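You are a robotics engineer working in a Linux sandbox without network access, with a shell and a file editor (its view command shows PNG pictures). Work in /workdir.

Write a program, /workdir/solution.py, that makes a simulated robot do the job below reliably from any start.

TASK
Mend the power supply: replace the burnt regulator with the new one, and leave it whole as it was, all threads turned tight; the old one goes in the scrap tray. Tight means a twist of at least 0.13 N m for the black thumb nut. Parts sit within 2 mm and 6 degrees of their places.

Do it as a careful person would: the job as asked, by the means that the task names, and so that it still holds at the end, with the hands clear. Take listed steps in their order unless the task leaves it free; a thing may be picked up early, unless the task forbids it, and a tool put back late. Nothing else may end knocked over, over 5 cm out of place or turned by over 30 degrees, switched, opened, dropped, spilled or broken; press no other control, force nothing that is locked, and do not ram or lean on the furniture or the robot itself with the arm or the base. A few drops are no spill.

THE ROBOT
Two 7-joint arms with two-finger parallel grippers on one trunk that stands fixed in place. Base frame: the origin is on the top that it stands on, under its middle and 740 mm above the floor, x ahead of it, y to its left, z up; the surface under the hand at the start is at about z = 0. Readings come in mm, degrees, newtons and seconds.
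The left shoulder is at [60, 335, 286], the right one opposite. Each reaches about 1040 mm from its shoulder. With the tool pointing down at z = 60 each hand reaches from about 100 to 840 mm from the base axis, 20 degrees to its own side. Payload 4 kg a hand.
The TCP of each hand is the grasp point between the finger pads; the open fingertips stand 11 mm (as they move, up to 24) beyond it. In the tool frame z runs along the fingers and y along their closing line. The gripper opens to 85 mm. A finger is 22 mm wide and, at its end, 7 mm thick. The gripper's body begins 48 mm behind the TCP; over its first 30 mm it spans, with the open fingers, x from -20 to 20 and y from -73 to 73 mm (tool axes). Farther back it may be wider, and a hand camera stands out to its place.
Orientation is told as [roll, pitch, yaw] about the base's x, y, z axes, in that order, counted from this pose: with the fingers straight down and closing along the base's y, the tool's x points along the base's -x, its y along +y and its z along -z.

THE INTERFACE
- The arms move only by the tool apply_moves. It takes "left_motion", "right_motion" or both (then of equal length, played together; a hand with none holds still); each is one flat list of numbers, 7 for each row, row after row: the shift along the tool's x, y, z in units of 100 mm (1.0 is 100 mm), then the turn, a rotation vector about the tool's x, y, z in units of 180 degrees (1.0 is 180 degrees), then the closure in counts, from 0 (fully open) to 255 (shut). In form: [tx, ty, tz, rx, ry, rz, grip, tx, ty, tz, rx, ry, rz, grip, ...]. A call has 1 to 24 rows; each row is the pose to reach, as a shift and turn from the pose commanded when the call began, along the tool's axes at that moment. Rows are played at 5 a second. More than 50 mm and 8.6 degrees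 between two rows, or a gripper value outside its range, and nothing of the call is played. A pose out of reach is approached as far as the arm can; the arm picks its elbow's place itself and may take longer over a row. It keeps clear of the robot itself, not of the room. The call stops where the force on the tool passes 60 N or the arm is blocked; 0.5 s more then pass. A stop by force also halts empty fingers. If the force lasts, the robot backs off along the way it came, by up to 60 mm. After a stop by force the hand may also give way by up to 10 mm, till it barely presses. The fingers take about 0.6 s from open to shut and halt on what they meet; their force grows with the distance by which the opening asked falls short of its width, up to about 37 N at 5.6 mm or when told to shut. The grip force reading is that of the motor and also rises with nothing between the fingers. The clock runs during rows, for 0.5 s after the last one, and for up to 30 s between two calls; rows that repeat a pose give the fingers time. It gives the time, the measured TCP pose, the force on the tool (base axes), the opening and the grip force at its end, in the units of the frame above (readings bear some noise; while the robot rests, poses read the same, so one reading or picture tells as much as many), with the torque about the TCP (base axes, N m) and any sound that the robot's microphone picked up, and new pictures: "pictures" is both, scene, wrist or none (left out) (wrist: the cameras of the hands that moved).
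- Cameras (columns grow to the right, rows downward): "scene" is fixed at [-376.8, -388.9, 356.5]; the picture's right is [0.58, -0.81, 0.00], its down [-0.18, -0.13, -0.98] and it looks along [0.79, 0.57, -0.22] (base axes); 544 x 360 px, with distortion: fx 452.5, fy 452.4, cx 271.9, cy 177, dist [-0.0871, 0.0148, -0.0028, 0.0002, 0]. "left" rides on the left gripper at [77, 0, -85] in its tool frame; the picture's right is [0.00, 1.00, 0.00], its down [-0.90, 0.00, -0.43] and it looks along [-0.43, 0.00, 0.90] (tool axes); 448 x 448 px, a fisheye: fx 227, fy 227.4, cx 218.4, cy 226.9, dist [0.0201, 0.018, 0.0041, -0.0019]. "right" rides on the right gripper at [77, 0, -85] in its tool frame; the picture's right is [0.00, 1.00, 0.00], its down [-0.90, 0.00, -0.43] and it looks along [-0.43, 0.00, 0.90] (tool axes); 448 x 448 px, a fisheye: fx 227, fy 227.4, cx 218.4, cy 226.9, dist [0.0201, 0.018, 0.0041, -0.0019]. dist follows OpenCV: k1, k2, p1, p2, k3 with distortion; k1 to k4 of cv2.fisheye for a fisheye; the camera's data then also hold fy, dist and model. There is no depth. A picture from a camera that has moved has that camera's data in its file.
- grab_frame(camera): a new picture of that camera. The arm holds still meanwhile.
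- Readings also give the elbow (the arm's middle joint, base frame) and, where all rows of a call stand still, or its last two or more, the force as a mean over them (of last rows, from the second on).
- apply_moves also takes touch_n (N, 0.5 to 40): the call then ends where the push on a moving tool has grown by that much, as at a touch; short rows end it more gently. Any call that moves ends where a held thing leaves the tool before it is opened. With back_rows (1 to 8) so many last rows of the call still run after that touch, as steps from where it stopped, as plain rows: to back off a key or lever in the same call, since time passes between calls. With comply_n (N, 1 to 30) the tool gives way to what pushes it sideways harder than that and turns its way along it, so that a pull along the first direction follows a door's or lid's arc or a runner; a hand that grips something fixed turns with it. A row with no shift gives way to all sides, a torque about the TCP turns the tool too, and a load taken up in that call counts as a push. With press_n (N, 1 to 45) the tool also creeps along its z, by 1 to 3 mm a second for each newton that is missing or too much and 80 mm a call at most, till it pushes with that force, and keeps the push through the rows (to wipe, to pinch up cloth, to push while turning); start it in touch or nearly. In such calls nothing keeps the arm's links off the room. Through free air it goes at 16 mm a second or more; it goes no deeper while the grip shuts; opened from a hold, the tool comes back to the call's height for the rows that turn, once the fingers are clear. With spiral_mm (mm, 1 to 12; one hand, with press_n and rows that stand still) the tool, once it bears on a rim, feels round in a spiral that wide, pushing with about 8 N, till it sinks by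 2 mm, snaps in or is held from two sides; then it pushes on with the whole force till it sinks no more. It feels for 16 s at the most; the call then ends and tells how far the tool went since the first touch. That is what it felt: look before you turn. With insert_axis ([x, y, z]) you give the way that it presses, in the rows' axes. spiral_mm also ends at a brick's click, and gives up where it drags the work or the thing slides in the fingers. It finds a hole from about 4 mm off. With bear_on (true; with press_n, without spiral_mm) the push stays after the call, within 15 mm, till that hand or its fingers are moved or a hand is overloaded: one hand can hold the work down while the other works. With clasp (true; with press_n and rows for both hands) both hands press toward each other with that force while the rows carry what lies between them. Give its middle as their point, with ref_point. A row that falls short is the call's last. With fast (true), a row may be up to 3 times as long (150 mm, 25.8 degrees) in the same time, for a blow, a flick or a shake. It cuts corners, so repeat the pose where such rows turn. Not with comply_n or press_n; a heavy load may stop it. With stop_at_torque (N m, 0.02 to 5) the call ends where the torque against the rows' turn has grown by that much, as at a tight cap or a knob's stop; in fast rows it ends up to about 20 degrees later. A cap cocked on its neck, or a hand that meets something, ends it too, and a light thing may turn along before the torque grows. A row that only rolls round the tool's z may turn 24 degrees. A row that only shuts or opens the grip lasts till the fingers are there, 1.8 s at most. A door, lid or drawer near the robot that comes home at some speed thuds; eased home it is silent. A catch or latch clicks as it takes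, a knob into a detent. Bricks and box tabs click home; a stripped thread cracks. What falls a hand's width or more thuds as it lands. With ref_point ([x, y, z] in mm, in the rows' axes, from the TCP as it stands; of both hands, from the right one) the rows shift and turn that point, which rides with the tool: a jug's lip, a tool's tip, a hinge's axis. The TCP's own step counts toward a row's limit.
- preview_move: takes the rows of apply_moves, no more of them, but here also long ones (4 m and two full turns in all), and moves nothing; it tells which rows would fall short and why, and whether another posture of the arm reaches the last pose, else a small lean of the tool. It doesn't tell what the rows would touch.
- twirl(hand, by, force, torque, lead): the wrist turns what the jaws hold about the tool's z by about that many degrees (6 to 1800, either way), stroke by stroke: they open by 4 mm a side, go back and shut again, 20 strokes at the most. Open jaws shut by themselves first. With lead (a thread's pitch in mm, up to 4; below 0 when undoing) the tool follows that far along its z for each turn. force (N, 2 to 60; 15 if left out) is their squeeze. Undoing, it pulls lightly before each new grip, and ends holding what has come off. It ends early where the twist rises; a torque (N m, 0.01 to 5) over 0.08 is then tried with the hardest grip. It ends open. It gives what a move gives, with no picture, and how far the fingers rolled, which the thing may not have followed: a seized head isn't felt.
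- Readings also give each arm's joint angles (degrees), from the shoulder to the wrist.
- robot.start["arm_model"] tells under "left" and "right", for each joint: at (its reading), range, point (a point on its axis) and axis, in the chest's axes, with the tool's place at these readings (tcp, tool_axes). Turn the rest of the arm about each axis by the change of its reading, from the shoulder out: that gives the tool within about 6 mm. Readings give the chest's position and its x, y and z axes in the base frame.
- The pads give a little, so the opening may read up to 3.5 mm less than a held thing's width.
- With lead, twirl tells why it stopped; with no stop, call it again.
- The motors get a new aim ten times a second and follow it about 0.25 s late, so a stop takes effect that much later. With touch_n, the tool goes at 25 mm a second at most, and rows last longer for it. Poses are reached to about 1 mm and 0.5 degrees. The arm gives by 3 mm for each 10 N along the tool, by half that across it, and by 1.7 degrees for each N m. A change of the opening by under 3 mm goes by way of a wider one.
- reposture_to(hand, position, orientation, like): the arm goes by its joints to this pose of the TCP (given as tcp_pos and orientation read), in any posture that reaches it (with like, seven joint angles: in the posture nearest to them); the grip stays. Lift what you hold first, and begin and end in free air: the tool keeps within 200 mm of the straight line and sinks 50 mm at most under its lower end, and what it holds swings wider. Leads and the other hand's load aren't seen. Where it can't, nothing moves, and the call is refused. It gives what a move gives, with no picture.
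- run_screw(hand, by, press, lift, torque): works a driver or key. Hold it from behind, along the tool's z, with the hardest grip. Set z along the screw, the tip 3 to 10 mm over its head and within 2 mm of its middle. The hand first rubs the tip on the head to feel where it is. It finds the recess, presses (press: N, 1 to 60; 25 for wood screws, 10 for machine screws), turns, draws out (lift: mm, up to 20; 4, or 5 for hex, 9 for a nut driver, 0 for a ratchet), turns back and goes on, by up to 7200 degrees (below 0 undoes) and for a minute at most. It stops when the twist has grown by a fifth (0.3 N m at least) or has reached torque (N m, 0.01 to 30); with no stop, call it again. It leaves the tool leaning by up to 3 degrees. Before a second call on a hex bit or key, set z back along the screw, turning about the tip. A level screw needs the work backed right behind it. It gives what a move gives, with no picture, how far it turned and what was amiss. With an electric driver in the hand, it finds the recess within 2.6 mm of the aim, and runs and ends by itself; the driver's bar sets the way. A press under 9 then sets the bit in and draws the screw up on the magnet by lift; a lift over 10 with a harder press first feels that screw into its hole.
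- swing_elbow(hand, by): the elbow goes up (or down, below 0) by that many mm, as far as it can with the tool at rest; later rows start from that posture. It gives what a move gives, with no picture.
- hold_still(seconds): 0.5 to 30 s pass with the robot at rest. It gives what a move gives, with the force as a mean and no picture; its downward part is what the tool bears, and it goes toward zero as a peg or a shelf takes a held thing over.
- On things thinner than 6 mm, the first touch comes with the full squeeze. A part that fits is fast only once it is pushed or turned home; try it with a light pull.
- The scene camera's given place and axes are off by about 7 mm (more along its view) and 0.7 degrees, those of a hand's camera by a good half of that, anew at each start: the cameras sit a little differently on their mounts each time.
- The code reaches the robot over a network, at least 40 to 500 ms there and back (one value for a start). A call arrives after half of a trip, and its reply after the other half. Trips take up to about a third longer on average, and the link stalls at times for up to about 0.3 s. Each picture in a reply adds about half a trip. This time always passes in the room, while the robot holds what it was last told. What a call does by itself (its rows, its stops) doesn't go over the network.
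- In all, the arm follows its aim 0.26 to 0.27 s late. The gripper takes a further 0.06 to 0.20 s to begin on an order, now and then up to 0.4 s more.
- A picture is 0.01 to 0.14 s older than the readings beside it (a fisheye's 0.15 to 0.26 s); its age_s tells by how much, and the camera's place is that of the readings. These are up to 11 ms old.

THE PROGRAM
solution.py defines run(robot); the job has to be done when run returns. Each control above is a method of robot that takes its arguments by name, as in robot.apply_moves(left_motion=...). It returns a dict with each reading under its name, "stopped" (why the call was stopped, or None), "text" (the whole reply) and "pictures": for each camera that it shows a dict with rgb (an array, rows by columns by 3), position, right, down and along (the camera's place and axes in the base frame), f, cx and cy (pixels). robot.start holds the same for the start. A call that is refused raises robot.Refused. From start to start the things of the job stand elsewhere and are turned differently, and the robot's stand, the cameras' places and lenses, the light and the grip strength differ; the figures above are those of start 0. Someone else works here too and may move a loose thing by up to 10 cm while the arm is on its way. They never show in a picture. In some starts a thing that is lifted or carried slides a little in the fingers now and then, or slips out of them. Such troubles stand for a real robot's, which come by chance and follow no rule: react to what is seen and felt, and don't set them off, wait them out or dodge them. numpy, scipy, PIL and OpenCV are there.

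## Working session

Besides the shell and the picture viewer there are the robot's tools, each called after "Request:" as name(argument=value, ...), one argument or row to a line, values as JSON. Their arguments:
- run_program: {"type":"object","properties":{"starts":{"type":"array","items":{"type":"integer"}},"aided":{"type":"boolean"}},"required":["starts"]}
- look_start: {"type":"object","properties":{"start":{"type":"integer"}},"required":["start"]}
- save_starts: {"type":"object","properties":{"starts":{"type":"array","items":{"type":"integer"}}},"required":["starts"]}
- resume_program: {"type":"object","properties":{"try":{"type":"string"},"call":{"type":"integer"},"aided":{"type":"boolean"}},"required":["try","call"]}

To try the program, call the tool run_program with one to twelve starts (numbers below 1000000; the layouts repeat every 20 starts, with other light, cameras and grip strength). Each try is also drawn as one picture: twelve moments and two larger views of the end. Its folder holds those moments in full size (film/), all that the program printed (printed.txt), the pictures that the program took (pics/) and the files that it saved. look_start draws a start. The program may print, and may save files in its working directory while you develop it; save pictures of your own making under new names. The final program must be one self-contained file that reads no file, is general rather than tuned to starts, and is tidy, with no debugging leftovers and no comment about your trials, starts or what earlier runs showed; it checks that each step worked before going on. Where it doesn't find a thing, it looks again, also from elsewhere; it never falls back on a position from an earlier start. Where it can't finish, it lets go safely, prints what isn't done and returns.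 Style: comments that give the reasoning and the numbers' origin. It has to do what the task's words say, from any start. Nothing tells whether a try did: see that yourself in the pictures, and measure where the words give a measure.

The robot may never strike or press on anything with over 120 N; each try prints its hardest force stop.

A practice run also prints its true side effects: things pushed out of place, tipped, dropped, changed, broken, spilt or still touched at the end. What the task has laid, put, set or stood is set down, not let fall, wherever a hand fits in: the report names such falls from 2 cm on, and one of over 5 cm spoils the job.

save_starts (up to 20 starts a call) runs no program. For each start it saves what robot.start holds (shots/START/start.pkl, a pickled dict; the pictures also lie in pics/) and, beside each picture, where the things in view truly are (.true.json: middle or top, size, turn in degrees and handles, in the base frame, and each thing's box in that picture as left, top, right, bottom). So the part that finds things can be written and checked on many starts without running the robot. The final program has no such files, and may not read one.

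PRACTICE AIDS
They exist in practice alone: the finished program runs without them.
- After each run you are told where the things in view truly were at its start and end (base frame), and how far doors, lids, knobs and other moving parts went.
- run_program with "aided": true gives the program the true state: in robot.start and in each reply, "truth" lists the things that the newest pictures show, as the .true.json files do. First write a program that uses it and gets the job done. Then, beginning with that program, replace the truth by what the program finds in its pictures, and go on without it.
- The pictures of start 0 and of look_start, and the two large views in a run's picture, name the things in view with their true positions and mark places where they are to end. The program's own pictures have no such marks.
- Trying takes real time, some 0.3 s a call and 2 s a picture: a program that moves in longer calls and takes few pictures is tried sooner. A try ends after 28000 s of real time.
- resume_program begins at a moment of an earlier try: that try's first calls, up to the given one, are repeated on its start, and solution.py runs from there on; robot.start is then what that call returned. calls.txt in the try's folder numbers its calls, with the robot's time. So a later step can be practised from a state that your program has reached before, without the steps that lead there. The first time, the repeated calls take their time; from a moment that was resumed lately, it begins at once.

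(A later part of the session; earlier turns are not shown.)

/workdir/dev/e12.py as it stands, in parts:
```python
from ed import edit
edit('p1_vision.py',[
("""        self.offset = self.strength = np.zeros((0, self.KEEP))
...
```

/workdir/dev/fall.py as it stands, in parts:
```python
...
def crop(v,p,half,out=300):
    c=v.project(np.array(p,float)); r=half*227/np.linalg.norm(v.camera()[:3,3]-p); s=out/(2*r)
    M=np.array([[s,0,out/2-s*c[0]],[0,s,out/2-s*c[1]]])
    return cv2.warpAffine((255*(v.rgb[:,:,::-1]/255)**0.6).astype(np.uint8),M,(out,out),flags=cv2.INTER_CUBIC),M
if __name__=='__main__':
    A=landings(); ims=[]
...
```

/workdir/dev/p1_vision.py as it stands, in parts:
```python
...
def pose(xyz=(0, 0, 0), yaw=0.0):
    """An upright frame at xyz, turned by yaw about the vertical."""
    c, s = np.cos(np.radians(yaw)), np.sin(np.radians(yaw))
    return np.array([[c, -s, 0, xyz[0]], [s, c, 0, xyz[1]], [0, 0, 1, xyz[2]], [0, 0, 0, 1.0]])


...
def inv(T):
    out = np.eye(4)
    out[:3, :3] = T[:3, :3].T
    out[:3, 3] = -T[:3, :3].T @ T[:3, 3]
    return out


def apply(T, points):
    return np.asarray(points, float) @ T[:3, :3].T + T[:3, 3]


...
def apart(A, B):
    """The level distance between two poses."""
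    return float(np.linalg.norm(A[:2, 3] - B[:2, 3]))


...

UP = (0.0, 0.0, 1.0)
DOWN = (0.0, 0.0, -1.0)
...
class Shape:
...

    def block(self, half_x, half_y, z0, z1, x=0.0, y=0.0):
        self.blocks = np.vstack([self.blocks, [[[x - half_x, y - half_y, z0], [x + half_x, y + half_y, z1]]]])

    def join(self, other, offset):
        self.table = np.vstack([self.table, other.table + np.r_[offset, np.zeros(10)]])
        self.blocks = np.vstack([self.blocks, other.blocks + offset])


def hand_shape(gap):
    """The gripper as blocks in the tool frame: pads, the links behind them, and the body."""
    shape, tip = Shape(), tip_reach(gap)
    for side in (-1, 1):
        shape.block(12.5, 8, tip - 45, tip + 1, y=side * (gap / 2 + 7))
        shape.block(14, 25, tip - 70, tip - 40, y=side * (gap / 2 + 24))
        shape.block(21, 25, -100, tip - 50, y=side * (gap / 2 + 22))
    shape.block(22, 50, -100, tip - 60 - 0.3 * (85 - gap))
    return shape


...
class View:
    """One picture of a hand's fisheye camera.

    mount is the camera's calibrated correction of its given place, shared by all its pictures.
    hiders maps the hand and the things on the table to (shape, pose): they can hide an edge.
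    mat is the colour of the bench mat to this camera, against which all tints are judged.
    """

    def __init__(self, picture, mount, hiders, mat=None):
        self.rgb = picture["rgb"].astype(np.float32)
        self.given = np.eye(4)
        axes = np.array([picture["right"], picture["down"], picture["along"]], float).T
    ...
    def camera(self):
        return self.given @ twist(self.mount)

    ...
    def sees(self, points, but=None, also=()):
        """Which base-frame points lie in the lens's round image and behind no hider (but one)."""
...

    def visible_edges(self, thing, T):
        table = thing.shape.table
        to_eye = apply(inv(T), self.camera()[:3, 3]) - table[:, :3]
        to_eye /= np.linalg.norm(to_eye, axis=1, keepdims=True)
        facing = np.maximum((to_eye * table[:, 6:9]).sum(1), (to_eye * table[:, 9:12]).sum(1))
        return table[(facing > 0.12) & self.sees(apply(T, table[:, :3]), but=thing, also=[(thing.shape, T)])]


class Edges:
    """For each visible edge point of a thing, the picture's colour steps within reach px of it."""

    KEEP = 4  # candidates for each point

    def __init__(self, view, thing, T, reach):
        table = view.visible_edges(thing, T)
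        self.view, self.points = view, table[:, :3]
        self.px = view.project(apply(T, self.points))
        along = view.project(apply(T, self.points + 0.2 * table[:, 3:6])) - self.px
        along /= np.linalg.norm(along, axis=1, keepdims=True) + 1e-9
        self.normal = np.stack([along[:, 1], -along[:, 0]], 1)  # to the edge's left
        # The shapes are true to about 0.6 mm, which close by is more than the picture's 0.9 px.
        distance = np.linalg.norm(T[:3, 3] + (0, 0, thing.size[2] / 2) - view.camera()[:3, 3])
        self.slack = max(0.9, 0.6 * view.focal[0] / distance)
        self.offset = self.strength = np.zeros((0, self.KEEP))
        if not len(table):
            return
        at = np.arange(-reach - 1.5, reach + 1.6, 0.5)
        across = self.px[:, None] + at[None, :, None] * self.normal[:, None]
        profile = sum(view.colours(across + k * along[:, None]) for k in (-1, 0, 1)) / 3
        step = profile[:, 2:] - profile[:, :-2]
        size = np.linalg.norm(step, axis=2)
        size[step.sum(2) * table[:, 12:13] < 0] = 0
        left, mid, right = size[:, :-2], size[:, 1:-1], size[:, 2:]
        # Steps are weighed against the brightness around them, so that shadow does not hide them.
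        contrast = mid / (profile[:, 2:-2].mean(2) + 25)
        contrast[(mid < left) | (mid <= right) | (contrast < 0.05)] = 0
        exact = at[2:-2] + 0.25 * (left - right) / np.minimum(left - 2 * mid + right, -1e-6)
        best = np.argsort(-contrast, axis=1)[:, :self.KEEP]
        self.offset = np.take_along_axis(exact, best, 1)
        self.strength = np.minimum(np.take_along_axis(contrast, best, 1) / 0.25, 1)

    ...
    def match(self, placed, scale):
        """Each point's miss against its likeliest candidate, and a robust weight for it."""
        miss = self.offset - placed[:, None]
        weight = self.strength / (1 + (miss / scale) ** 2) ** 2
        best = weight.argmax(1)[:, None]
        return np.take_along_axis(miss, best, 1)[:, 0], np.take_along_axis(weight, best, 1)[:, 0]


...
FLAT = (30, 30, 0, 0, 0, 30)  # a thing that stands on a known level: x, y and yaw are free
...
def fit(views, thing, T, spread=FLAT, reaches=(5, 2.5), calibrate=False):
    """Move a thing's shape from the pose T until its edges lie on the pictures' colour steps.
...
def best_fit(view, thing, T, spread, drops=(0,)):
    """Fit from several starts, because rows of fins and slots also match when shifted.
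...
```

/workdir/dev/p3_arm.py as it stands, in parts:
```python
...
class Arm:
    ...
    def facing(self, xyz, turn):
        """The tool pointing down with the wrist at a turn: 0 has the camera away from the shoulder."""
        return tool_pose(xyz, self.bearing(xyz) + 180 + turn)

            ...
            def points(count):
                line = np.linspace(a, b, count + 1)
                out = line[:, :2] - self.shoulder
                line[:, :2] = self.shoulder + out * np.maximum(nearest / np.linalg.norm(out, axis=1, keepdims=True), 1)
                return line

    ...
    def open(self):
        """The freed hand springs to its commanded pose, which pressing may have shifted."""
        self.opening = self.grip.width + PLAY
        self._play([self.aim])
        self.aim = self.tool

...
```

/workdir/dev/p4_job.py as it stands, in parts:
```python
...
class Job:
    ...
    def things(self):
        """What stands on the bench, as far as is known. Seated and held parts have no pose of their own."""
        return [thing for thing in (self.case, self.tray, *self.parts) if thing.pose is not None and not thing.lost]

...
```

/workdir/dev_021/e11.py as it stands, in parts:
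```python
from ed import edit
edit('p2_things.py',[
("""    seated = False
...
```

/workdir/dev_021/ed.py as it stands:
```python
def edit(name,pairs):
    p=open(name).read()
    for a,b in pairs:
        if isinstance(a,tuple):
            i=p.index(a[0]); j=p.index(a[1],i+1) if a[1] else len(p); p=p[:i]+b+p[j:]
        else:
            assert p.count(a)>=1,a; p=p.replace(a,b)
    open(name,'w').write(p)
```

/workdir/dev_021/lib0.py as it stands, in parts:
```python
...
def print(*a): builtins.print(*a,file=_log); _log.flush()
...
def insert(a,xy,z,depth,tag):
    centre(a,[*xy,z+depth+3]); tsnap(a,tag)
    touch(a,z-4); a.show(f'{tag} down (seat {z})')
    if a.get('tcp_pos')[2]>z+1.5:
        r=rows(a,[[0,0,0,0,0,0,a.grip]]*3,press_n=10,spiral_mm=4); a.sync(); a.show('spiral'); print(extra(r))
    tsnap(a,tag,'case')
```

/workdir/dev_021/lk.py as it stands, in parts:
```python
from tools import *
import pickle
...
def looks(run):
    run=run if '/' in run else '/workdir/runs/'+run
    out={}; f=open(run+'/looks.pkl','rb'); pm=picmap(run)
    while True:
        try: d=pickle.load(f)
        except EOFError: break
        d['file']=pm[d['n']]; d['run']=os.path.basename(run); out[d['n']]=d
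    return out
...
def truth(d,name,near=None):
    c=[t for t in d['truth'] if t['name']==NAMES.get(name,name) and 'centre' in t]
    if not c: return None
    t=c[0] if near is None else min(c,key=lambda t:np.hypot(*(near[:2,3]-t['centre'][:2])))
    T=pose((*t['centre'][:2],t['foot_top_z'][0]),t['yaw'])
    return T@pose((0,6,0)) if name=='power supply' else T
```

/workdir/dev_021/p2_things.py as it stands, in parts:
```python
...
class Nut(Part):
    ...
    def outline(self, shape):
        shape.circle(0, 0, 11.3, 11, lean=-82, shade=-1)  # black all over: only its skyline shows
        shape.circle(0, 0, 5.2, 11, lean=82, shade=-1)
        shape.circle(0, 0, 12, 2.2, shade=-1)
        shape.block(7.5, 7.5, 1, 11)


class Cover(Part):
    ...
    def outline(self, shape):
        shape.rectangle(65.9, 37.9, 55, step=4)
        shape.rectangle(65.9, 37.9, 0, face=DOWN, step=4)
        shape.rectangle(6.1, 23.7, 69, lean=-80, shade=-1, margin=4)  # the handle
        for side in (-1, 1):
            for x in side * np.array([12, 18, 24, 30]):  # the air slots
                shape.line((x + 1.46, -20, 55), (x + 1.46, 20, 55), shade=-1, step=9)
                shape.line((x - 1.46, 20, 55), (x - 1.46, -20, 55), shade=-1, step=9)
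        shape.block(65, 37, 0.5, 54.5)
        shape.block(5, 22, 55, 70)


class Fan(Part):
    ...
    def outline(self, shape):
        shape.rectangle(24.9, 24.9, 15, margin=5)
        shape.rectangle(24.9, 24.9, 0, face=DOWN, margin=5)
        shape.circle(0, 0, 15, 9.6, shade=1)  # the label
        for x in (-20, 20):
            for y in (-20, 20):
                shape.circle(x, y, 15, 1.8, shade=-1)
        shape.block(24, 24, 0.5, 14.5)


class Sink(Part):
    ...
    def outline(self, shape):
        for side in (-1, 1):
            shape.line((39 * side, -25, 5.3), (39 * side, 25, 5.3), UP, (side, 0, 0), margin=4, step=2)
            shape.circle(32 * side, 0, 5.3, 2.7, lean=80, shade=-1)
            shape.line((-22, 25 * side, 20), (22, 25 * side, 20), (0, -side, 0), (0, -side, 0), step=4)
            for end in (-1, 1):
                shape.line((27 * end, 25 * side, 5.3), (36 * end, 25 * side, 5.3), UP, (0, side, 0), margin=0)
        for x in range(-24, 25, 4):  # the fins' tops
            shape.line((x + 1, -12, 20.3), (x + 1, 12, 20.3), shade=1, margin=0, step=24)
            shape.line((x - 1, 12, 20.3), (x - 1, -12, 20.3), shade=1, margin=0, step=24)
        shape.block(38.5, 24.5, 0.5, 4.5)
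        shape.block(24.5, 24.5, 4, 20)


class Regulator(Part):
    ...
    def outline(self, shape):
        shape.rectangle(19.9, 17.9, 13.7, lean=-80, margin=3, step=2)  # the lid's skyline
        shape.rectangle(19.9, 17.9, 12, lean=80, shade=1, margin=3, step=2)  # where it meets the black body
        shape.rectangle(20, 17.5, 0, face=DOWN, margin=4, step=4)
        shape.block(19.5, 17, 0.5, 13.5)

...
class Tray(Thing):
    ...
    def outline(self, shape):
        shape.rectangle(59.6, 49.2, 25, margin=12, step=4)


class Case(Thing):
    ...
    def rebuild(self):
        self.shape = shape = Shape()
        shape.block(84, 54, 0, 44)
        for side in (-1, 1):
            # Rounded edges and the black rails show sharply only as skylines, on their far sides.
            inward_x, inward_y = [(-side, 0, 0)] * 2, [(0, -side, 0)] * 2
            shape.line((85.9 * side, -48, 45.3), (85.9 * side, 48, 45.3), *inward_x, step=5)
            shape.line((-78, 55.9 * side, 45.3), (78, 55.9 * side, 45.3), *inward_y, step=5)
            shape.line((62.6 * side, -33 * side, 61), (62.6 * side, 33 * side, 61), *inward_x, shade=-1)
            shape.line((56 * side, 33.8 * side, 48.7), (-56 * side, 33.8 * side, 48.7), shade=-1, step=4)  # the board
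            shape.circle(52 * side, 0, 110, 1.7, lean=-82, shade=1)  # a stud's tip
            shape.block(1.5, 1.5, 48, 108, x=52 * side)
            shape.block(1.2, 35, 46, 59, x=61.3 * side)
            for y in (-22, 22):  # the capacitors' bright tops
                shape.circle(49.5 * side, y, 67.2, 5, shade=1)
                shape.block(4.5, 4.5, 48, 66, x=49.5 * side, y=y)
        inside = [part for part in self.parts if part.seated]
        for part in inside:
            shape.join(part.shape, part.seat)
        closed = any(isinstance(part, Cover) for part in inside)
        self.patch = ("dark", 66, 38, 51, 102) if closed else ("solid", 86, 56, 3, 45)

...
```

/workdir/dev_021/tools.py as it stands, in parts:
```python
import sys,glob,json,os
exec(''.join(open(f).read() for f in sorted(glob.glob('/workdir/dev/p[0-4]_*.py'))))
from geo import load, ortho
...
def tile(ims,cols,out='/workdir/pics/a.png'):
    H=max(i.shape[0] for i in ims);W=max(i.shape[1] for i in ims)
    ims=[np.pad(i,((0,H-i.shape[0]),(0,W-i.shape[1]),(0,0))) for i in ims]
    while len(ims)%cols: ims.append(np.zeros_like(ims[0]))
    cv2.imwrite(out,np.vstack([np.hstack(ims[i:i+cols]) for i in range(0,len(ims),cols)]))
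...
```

View /workdir/pics/a.png

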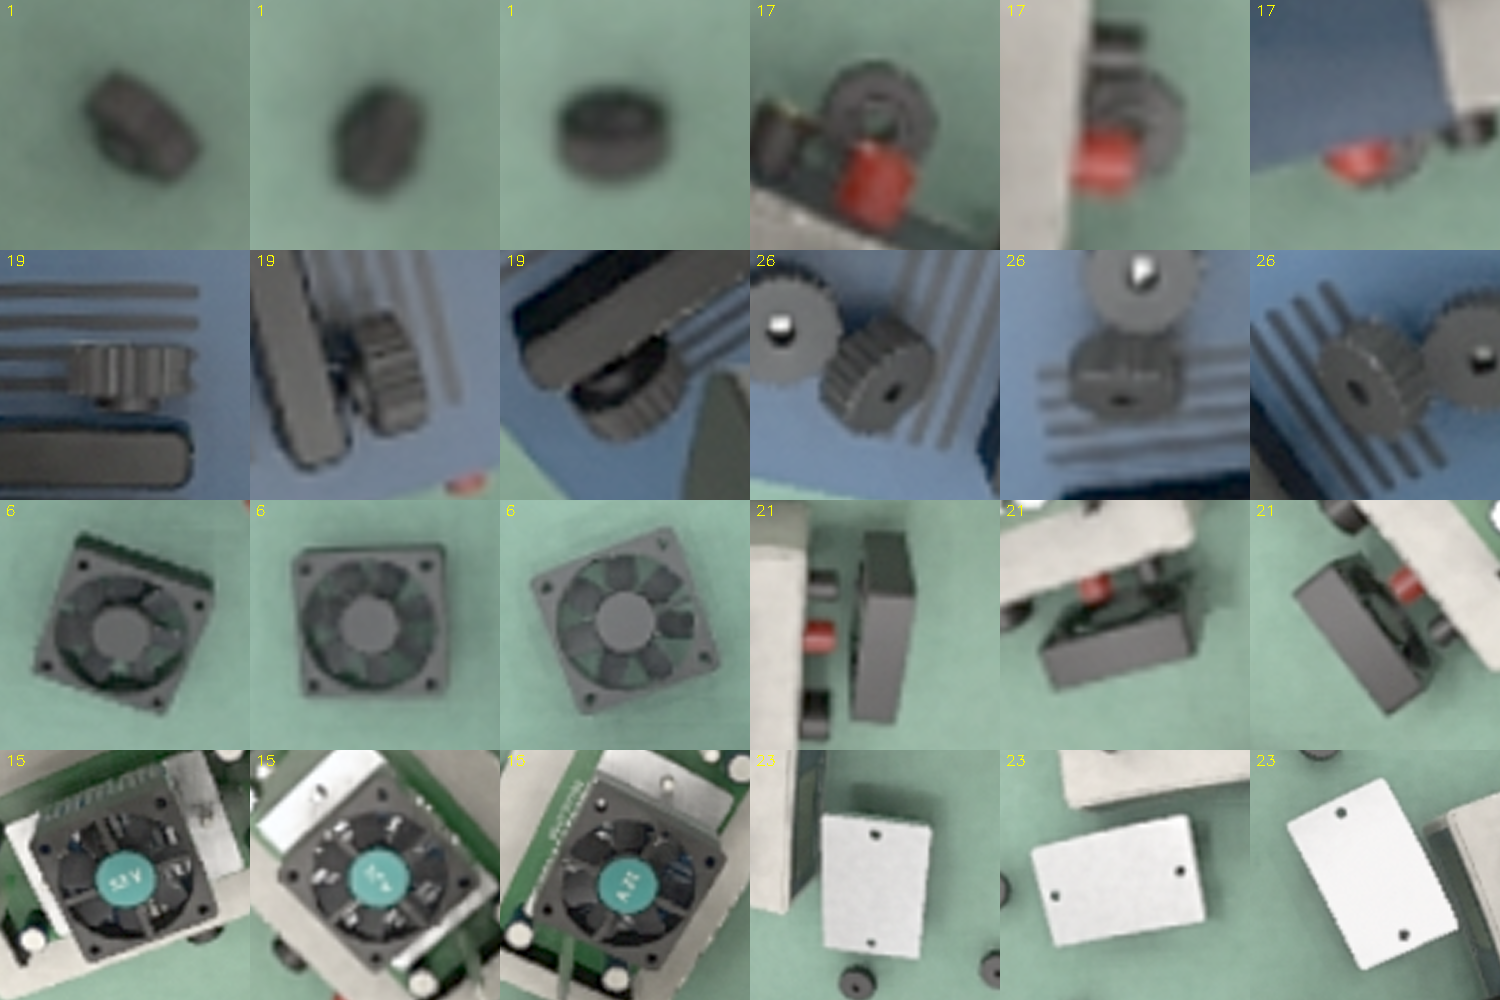

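```bash
cd /workdir/dev; python3 fall.py 4 14 20 7 11 30 16 25 >/dev/null
```

```text
(no output)
```

View /workdir/pics/a.png

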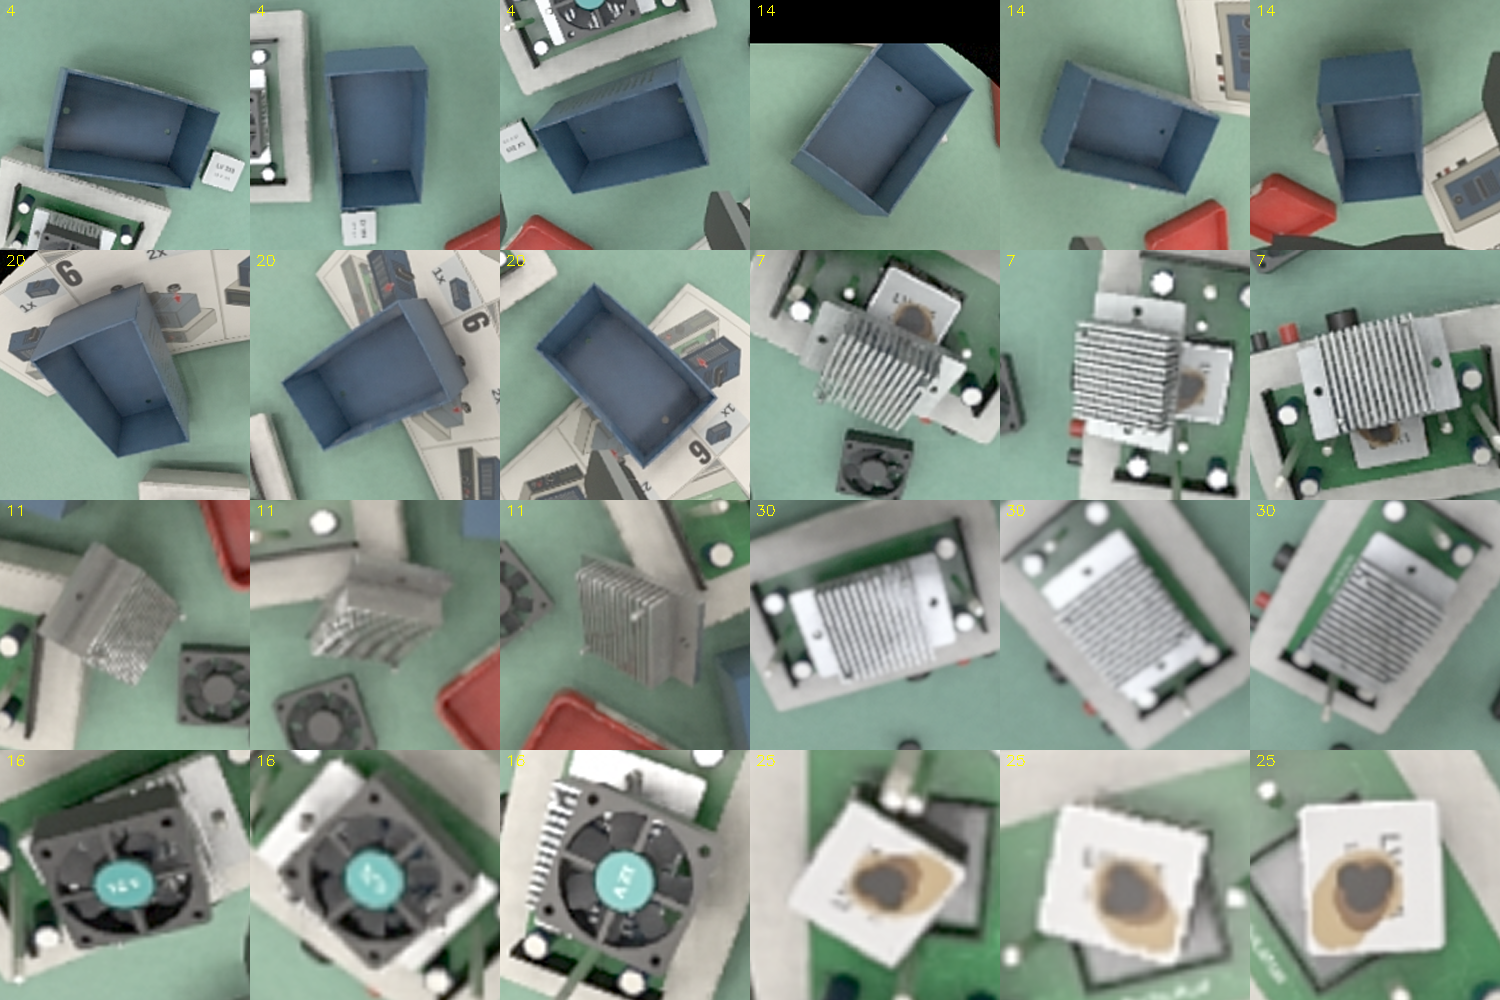

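```bash
cd /workdir/dev; cp -r /workdir/dev /workdir/dev_022; cat > reg.py <<'EOF'
# regression of the nominal fits on recorded looks: python3 reg.py DIR
import sys,os,re
D=sys.argv[1]; src=open('/workdir/dev/tools.py').read().replace('/workdir/dev/p[',D+'/p['); sys.path.insert(0,'/workdir/dev')
exec(src); exec(open('/workdir/dev/lk.py').read().replace('from tools import *',''))
from collections import defaultdict
R=defaultdict(list)
for run in sorted(glob.glob('/workdir/runs/022_*'))[::2]:
    for n,d in looks(run).items():
        if not d['calibrated']: continue
        job,v=rebuild(d); a=job.arm
        for t in job.things():
            T=truth(d,t.name,t.pose)
            if T is None or apart(T,t.pose)>5 or apart(t.pose,a.tool)>90: continue
            f=best_fit(v,t,t.pose,FLAT); R[t.name.split()[-1]+(' low' if a.tool[2,3]<135 else '')].append((f.score,apart(f.pose,T)))
        if a.part:
            T=truth(d,a.part.name,a.tool@a.held)
            if T is not None:
                f=best_fit(v,a.part,a.tool@a.held,a.part.play_in_hand,drops=(0,4,-4)); R['held '+a.part.name.split()[-1]].append((f.score,apart(f.pose,T),f.pose[2,3]-T[2,3]))
for k in sorted(R):
    r=np.array(R[k]); print(f'{k:16} n{len(r):3} score min/5%/med',np.percentile(r[:,0],[0,5,50]).round(2),'err med/95/max',np.percentile(r[:,1],[50,95,100]).round(1),*(('dz',np.percentile(r[:,2],[0,50,100]).round(1)) if r.shape[1]>2 else ()))
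EOF
(python3 reg.py /workdir/dev_022 > /tmp/reg_old.txt &) 
cat > e13.py <<'EOF'
from ed import edit
edit('p1_vision.py',[
(("UP = (0.0, 0.0, 1.0)","    def block(self"),'''UP, DOWN, OUT = (0.0, 0.0, 1.0), (0.0, 0.0, -1.0), None  # OUT stands for a side face's own normal
TOP, SIDE, BOTTOM = (UP, OUT), (OUT, OUT), (OUT, DOWN)  # the faces that meet at a level edge


class Shape:
    """Points along a thing's edges, and solid blocks that hide what lies behind them.

    Each point has the edge's direction, the normals of the faces to its left and right, and a
    shade: +1 if the left is the brighter side, -1 if the darker, 0 if that depends on the
    background. An edge shows if either face looks at the camera. A rounded or all-black one shows
    only as a skyline, when just one does; its shade is then that of the thing itself.
    """

    def __init__(self):
        self.table = np.zeros((0, 14))
        self.blocks = np.zeros((0, 2, 3))

    def _add(self, points, along, faces, shade, skyline):
        columns = [np.broadcast_to(column, points.shape) for column in (points, along, *faces)]
        self.table = np.vstack([self.table, np.hstack(columns + [np.tile((shade, skyline), (len(points), 1))])])

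    def line(self, a, b, faces=(UP, UP), shade=0, skyline=False, margin=2.0, step=3.0):
        a, b = np.array(a, float), np.array(b, float)
        length = np.linalg.norm(b - a)
        at = np.linspace(margin, length - margin, max(2, round((length - 2 * margin) / step) + 1))
        self._add(a + np.outer(at, b - a) / length, (b - a) / length, faces, shade, skyline)

    def rectangle(self, half_x, half_y, z, faces, **more):
        """Four level edges of a box, counter-clockwise."""
        corners = [(half_x, -half_y, z), (half_x, half_y, z), (-half_x, half_y, z), (-half_x, -half_y, z)]
        for i, out in enumerate([(1, 0, 0), (0, 1, 0), (-1, 0, 0), (0, -1, 0)]):
            self.line(corners[i], corners[(i + 1) % 4], [face or out for face in faces], **more)

    def uprights(self, half_x, half_y, z0, z1, **more):
        """The four upright edges of a box, as skylines."""
        for x in (-1, 1):
            for y in (-1, 1):
                corner = (x * half_x, y * half_y)
                self.line((*corner, z0), (*corner, z1), [(x, 0, 0), (0, y, 0)], skyline=True, **more)

    def circle(self, x, y, z, radius, faces=(UP, UP), shade=0, skyline=False):
        """A level circle, counter-clockwise."""
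        at = np.linspace(0, 2 * np.pi, max(8, round(np.pi * radius)), endpoint=False)
        out = np.stack([np.cos(at), np.sin(at), 0 * at], 1)
        self._add((x, y, z) + radius * out, np.cross(UP, out), [face or out for face in faces], shade, skyline)

    def flank(self, radius, z0, z1):
        """The two straight skylines of a cylinder, from whichever side it is seen."""
        outs = [pose(yaw=yaw)[:3, 0] for yaw in range(0, 361, 15)]
        for a, b in zip(outs, outs[1:]):
            self.line(radius * b + (0, 0, z0), radius * b + (0, 0, z1), (a, b), skyline=True)

'''),
("np.r_[offset, np.zeros(10)]","np.r_[offset, np.zeros(11)]"),
(("    def visible_edges(self","class Edges"),'''    def visible_edges(self, thing, T):
        shown, shade = facing(thing.shape.table, apply(inv(T), self.camera()[:3, 3]))
        table = np.c_[thing.shape.table[:, :6], shade][shown]
        return table[self.sees(apply(T, table[:, :3]), but=thing, also=[(thing.shape, T)])]


'''),
("table[:, 12:13]","table[:, 6:]"),
("def hand_shape(gap):",'''def facing(table, eye):
    """Which of a shape's edge points are turned to an eye (or to each of several), and their shades."""
    to_eye = eye[..., None, :] - table[:, :3]
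    grazing = 0.12 * np.linalg.norm(to_eye, axis=-1)  # a face seen at under 7 degrees is too thin to count
    left, right = ((to_eye * table[:, i:i + 3]).sum(-1) > grazing for i in (6, 9))
    skyline = table[:, 13] > 0
    return np.where(skyline, left ^ right, left | right), np.where(skyline & right, -1, 1) * table[:, 12]


def hand_shape(gap):'''),
])
edit('p2_things.py',[
(("        shape.circle(0, 0, 11.3, 11, lean","        shape.block(7.5"),'''        shape.circle(0, 0, 11.3, 11, TOP, shade=-1, skyline=True)
        shape.circle(0, 0, 5.2, 11, BOTTOM, shade=-1, skyline=True)
        shape.flank(11, 5.2, 12)
        shape.circle(0, 0, 12, 2.2, shade=-1)
        shape.circle(0, 0, 0, 5, (DOWN, DOWN))  # the collar that it stands on
'''),
(("        shape.rectangle(65.9, 37.9, 55, step=4)","        for side in (-1, 1):\n            for x in side"),'''        shape.rectangle(65.9, 37.9, 55, TOP, step=4)
        shape.rectangle(65.9, 37.9, 0, BOTTOM, step=4)
        shape.uprights(65.9, 37.9, 0, 55, step=6)
        shape.rectangle(6.1, 23.7, 69, TOP, shade=-1, skyline=True, margin=4)  # the handle
'''),
(("        shape.rectangle(24.9, 24.9, 15, margin=5)","        shape.block(24, 24"),'''        shape.rectangle(24.9, 24.9, 15, TOP, margin=5)
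        shape.rectangle(24.9, 24.9, 0, BOTTOM, margin=5)
        shape.uprights(24.9, 24.9, 0, 15)
        for z, face, shade in ((15, UP, 1), (0, DOWN, -1)):
            shape.circle(0, 0, z, 9.6, (face, face), shade)  # the hub
            for x, y in ((-20, -20), (-20, 20), (20, -20), (20, 20)):
                shape.circle(x, y, z, 1.8, (face, face), -shade)
'''),
(("            shape.line((39 * side, -25, 5.3)","        for x in range(-24"),'''            shape.line((39 * side, -25, 5.3), (39 * side, 25, 5.3), (UP, (side, 0, 0)), margin=4, step=2)
            shape.circle(32 * side, 0, 5.3, 2.7, SIDE, shade=-1)
            shape.circle(32 * side, 0, 0, 2.7, (DOWN, DOWN), shade=1)
            shape.line((-22, 25 * side, 20), (22, 25 * side, 20), (UP, (0, side, 0)), skyline=True, step=4)
            for end in (-1, 1):
                shape.line((27 * end, 25 * side, 5.3), (36 * end, 25 * side, 5.3), (UP, (0, side, 0)), margin=0)
        shape.rectangle(39, 25, 0, BOTTOM, skyline=True, step=4)
        shape.uprights(25, 25, 6, 20)
'''),
(("        shape.rectangle(19.9, 17.9, 13.7","        shape.block(19.5"),'''        shape.rectangle(19.9, 17.9, 13.7, TOP, skyline=True, margin=3, step=2)
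        shape.rectangle(19.9, 17.9, 12, SIDE, shade=1, margin=3, step=2)  # where the lid meets the black body
        shape.rectangle(20, 17.5, 0, BOTTOM, margin=4, step=4)
        shape.uprights(20, 17.7, 0, 12)
'''),
("shape.rectangle(59.6, 49.2, 25, margin","shape.rectangle(59.6, 49.2, 25, TOP, margin"),
(("        for side in (-1, 1):\n            # Rounded","            shape.line((56 * side, 33.8"),'''        shape.rectangle(85.9, 55.9, 45.3, TOP, skyline=True, margin=10, step=5)
        for side in (-1, 1):
            rail = (62.6 * side, -33 * side, 61), (62.6 * side, 33 * side, 61)
            shape.line(*rail, (UP, (side, 0, 0)), shade=-1, skyline=True)
'''),
("1.7, lean=-82, shade=1)","1.7, TOP, shade=1, skyline=True)"),
])
EOF
python3 e13.py; python3 reg.py /workdir/dev > /tmp/reg_new.txt; sleep 5; cat /tmp/reg_old.txt; echo; cat /tmp/reg_new.txt
```

```text
cover            n 12 score min/5%/med [0.82 0.86 0.95] err med/95/max [0.7 1.2 1.3]
cover low        n  6 score min/5%/med [0.88 0.89 0.93] err med/95/max [0.7 1.2 1.3]
fan              n 12 score min/5%/med [0.85 0.86 0.93] err med/95/max [0.8 1.3 1.5]
fan low          n  6 score min/5%/med [0.91 0.93 0.98] err med/95/max [0.8 1.  1. ]
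held cover       n 25 score min/5%/med [0.57 0.69 0.83] err med/95/max [0.8 1.6 2.7] dz [-0.1  0.5  1.3]
held fan         n 26 score min/5%/med [0.77 0.83 0.91] err med/95/max [1.1 1.7 1.8] dz [-0.5  0.1  1.4]
held nut         n 35 score min/5%/med [0.33 0.4  0.76] err med/95/max [0.5 1.1 1.3] dz [-1.7 -0.3  2.7]
held regulator   n 27 score min/5%/med [0.57 0.77 0.89] err med/95/max [0.9 2.1 2.2] dz [-1.9 -0.4  1.5]
held sink        n 25 score min/5%/med [0.76 0.76 0.91] err med/95/max [0.8 1.5 1.5] dz [0.8 1.7 2.4]
nut              n 35 score min/5%/med [0.   0.65 1.  ] err med/95/max [1.  1.8 1.9]
nut low          n 16 score min/5%/med [0.81 0.87 0.95] err med/95/max [1.1 1.7 1.8]
regulator        n 13 score min/5%/med [0.71 0.73 1.  ] err med/95/max [0.9 1.3 1.3]
regulator low    n  6 score min/5%/med [0.8  0.85 0.99] err med/95/max [0.8 1.1 1.2]
sink             n 12 score min/5%/med [0.86 0.87 0.98] err med/95/max [1.  1.4 1.4]
sink low         n  6 score min/5%/med [0.82 0.83 0.86] err med/95/max [1.  1.5 1.6]
supply           n145 score min/5%/med [0.13 0.68 0.87] err med/95/max [1.  2.2 7.4]
supply low       n 66 score min/5%/med [0.5  0.67 0.89] err med/95/max [1.1 4.3 7. ]
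tray             n 12 score min/5%/med [0.66 0.67 0.93] err med/95/max [1.4 2.9 3.8]

cover            n 12 score min/5%/med [0.82 0.86 0.95] err med/95/max [0.7 1.2 1.3]
cover low        n  6 score min/5%/med [0.9  0.9  0.93] err med/95/max [0.7 1.2 1.3]
fan              n 12 score min/5%/med [0.82 0.82 0.88] err med/95/max [0.8 1.3 1.5]
fan low          n  6 score min/5%/med [0.85 0.86 0.92] err med/95/max [0.8 1.  1. ]
held cover       n 25 score min/5%/med [0.61 0.69 0.83] err med/95/max [0.7 1.5 1.6] dz [-0.1  0.5  1.2]
held fan         n 26 score min/5%/med [0.71 0.76 0.84] err med/95/max [1.1 1.7 1.9] dz [-0.6  0.1  1.3]
held nut         n 35 score min/5%/med [0.37 0.4  0.74] err med/95/max [0.5 1.1 1.3] dz [-1.7 -0.3  2.7]
held regulator   n 27 score min/5%/med [0.57 0.74 0.87] err med/95/max [0.9 1.9 2.8] dz [-1.8 -0.2  1.4]
held sink        n 25 score min/5%/med [0.73 0.77 0.88] err med/95/max [0.6 1.4 1.5] dz [0.7 1.6 2.1]
nut              n 35 score min/5%/med [0.   0.63 0.98] err med/95/max [1.  1.8 1.9]
nut low          n 16 score min/5%/med [0.23 0.68 0.94] err med/95/max [1.  1.7 1.8]
regulator        n 13 score min/5%/med [0.65 0.69 0.96] err med/95/max [0.9 1.3 1.4]
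regulator low    n  6 score min/5%/med [0.77 0.82 0.97] err med/95/max [0.8 1.1 1.2]
sink             n 12 score min/5%/med [0.88 0.88 0.94] err med/95/max [1.  1.4 1.5]
sink low         n  6 score min/5%/med [0.71 0.72 0.84] err med/95/max [1.  1.5 1.6]
supply           n145 score min/5%/med [0.17 0.62 0.85] err med/95/max [1.  2.2 5.3]
supply low       n 66 score min/5%/med [0.64 0.69 0.81] err med/95/max [1.  1.8 2.3]
tray             n 12 score min/5%/med [0.66 0.67 0.93] err med/95/max [1.4 2.9 3.8]
```

```bash
cd /workdir/dev; cat > t10.py <<'EOF'
from fall import *
from collections import defaultdict
def show(v,items,half=None,out=250):
    t,T=items[0]; im,M=crop(v,apply(T,(0,0,t.size[2]/2 if not isinstance(t,Case) else 50)),half or np.hypot(*t.size[:2])*1.25+4,out)
    for t,T in items:
        e=Edges(v,t,T,2.5); w=e.match(np.zeros(len(e.px)),e.slack)[1]
        for p,ww in zip(e.px,w): cv2.circle(im,tuple(int(round(c)) for c in M@np.r_[p,1]),1,(0,255,0) if ww>0.3 else (0,0,255),-1)
    return im
if __name__=='__main__':
    R=defaultdict(list)
    for run in sorted(glob.glob('/workdir/runs/022_*'))[::2]:
        for n,d in looks(run).items():
            if not d['calibrated']: continue
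            job,v=rebuild(d); a=job.arm
            for t in job.things():
                T=truth(d,t.name,t.pose)
                if T is None or apart(T,t.pose)>5 or apart(t.pose,a.tool)>90 or isinstance(t,(Tray,Cover)): continue
                f=fit([v],t,t.pose,FLAT)
                if f.score<0.86: R[t.name.split()[-1]].append((f.score,d['run'][-2:]+'/'+str(n),show(v,[(t,f.pose)])))
    ims=[]
    for k in R:
        for s,n,im in sorted(R[k],key=lambda r:r[0])[:6 if k=='supply' else 3]: cv2.putText(im,f'{n} {s:.2f}',(5,15),0,0.5,(0,255,255),1); ims.append(im)
    tile(ims,6)
EOF
python3 t10.py
```

```text
(no output)
```

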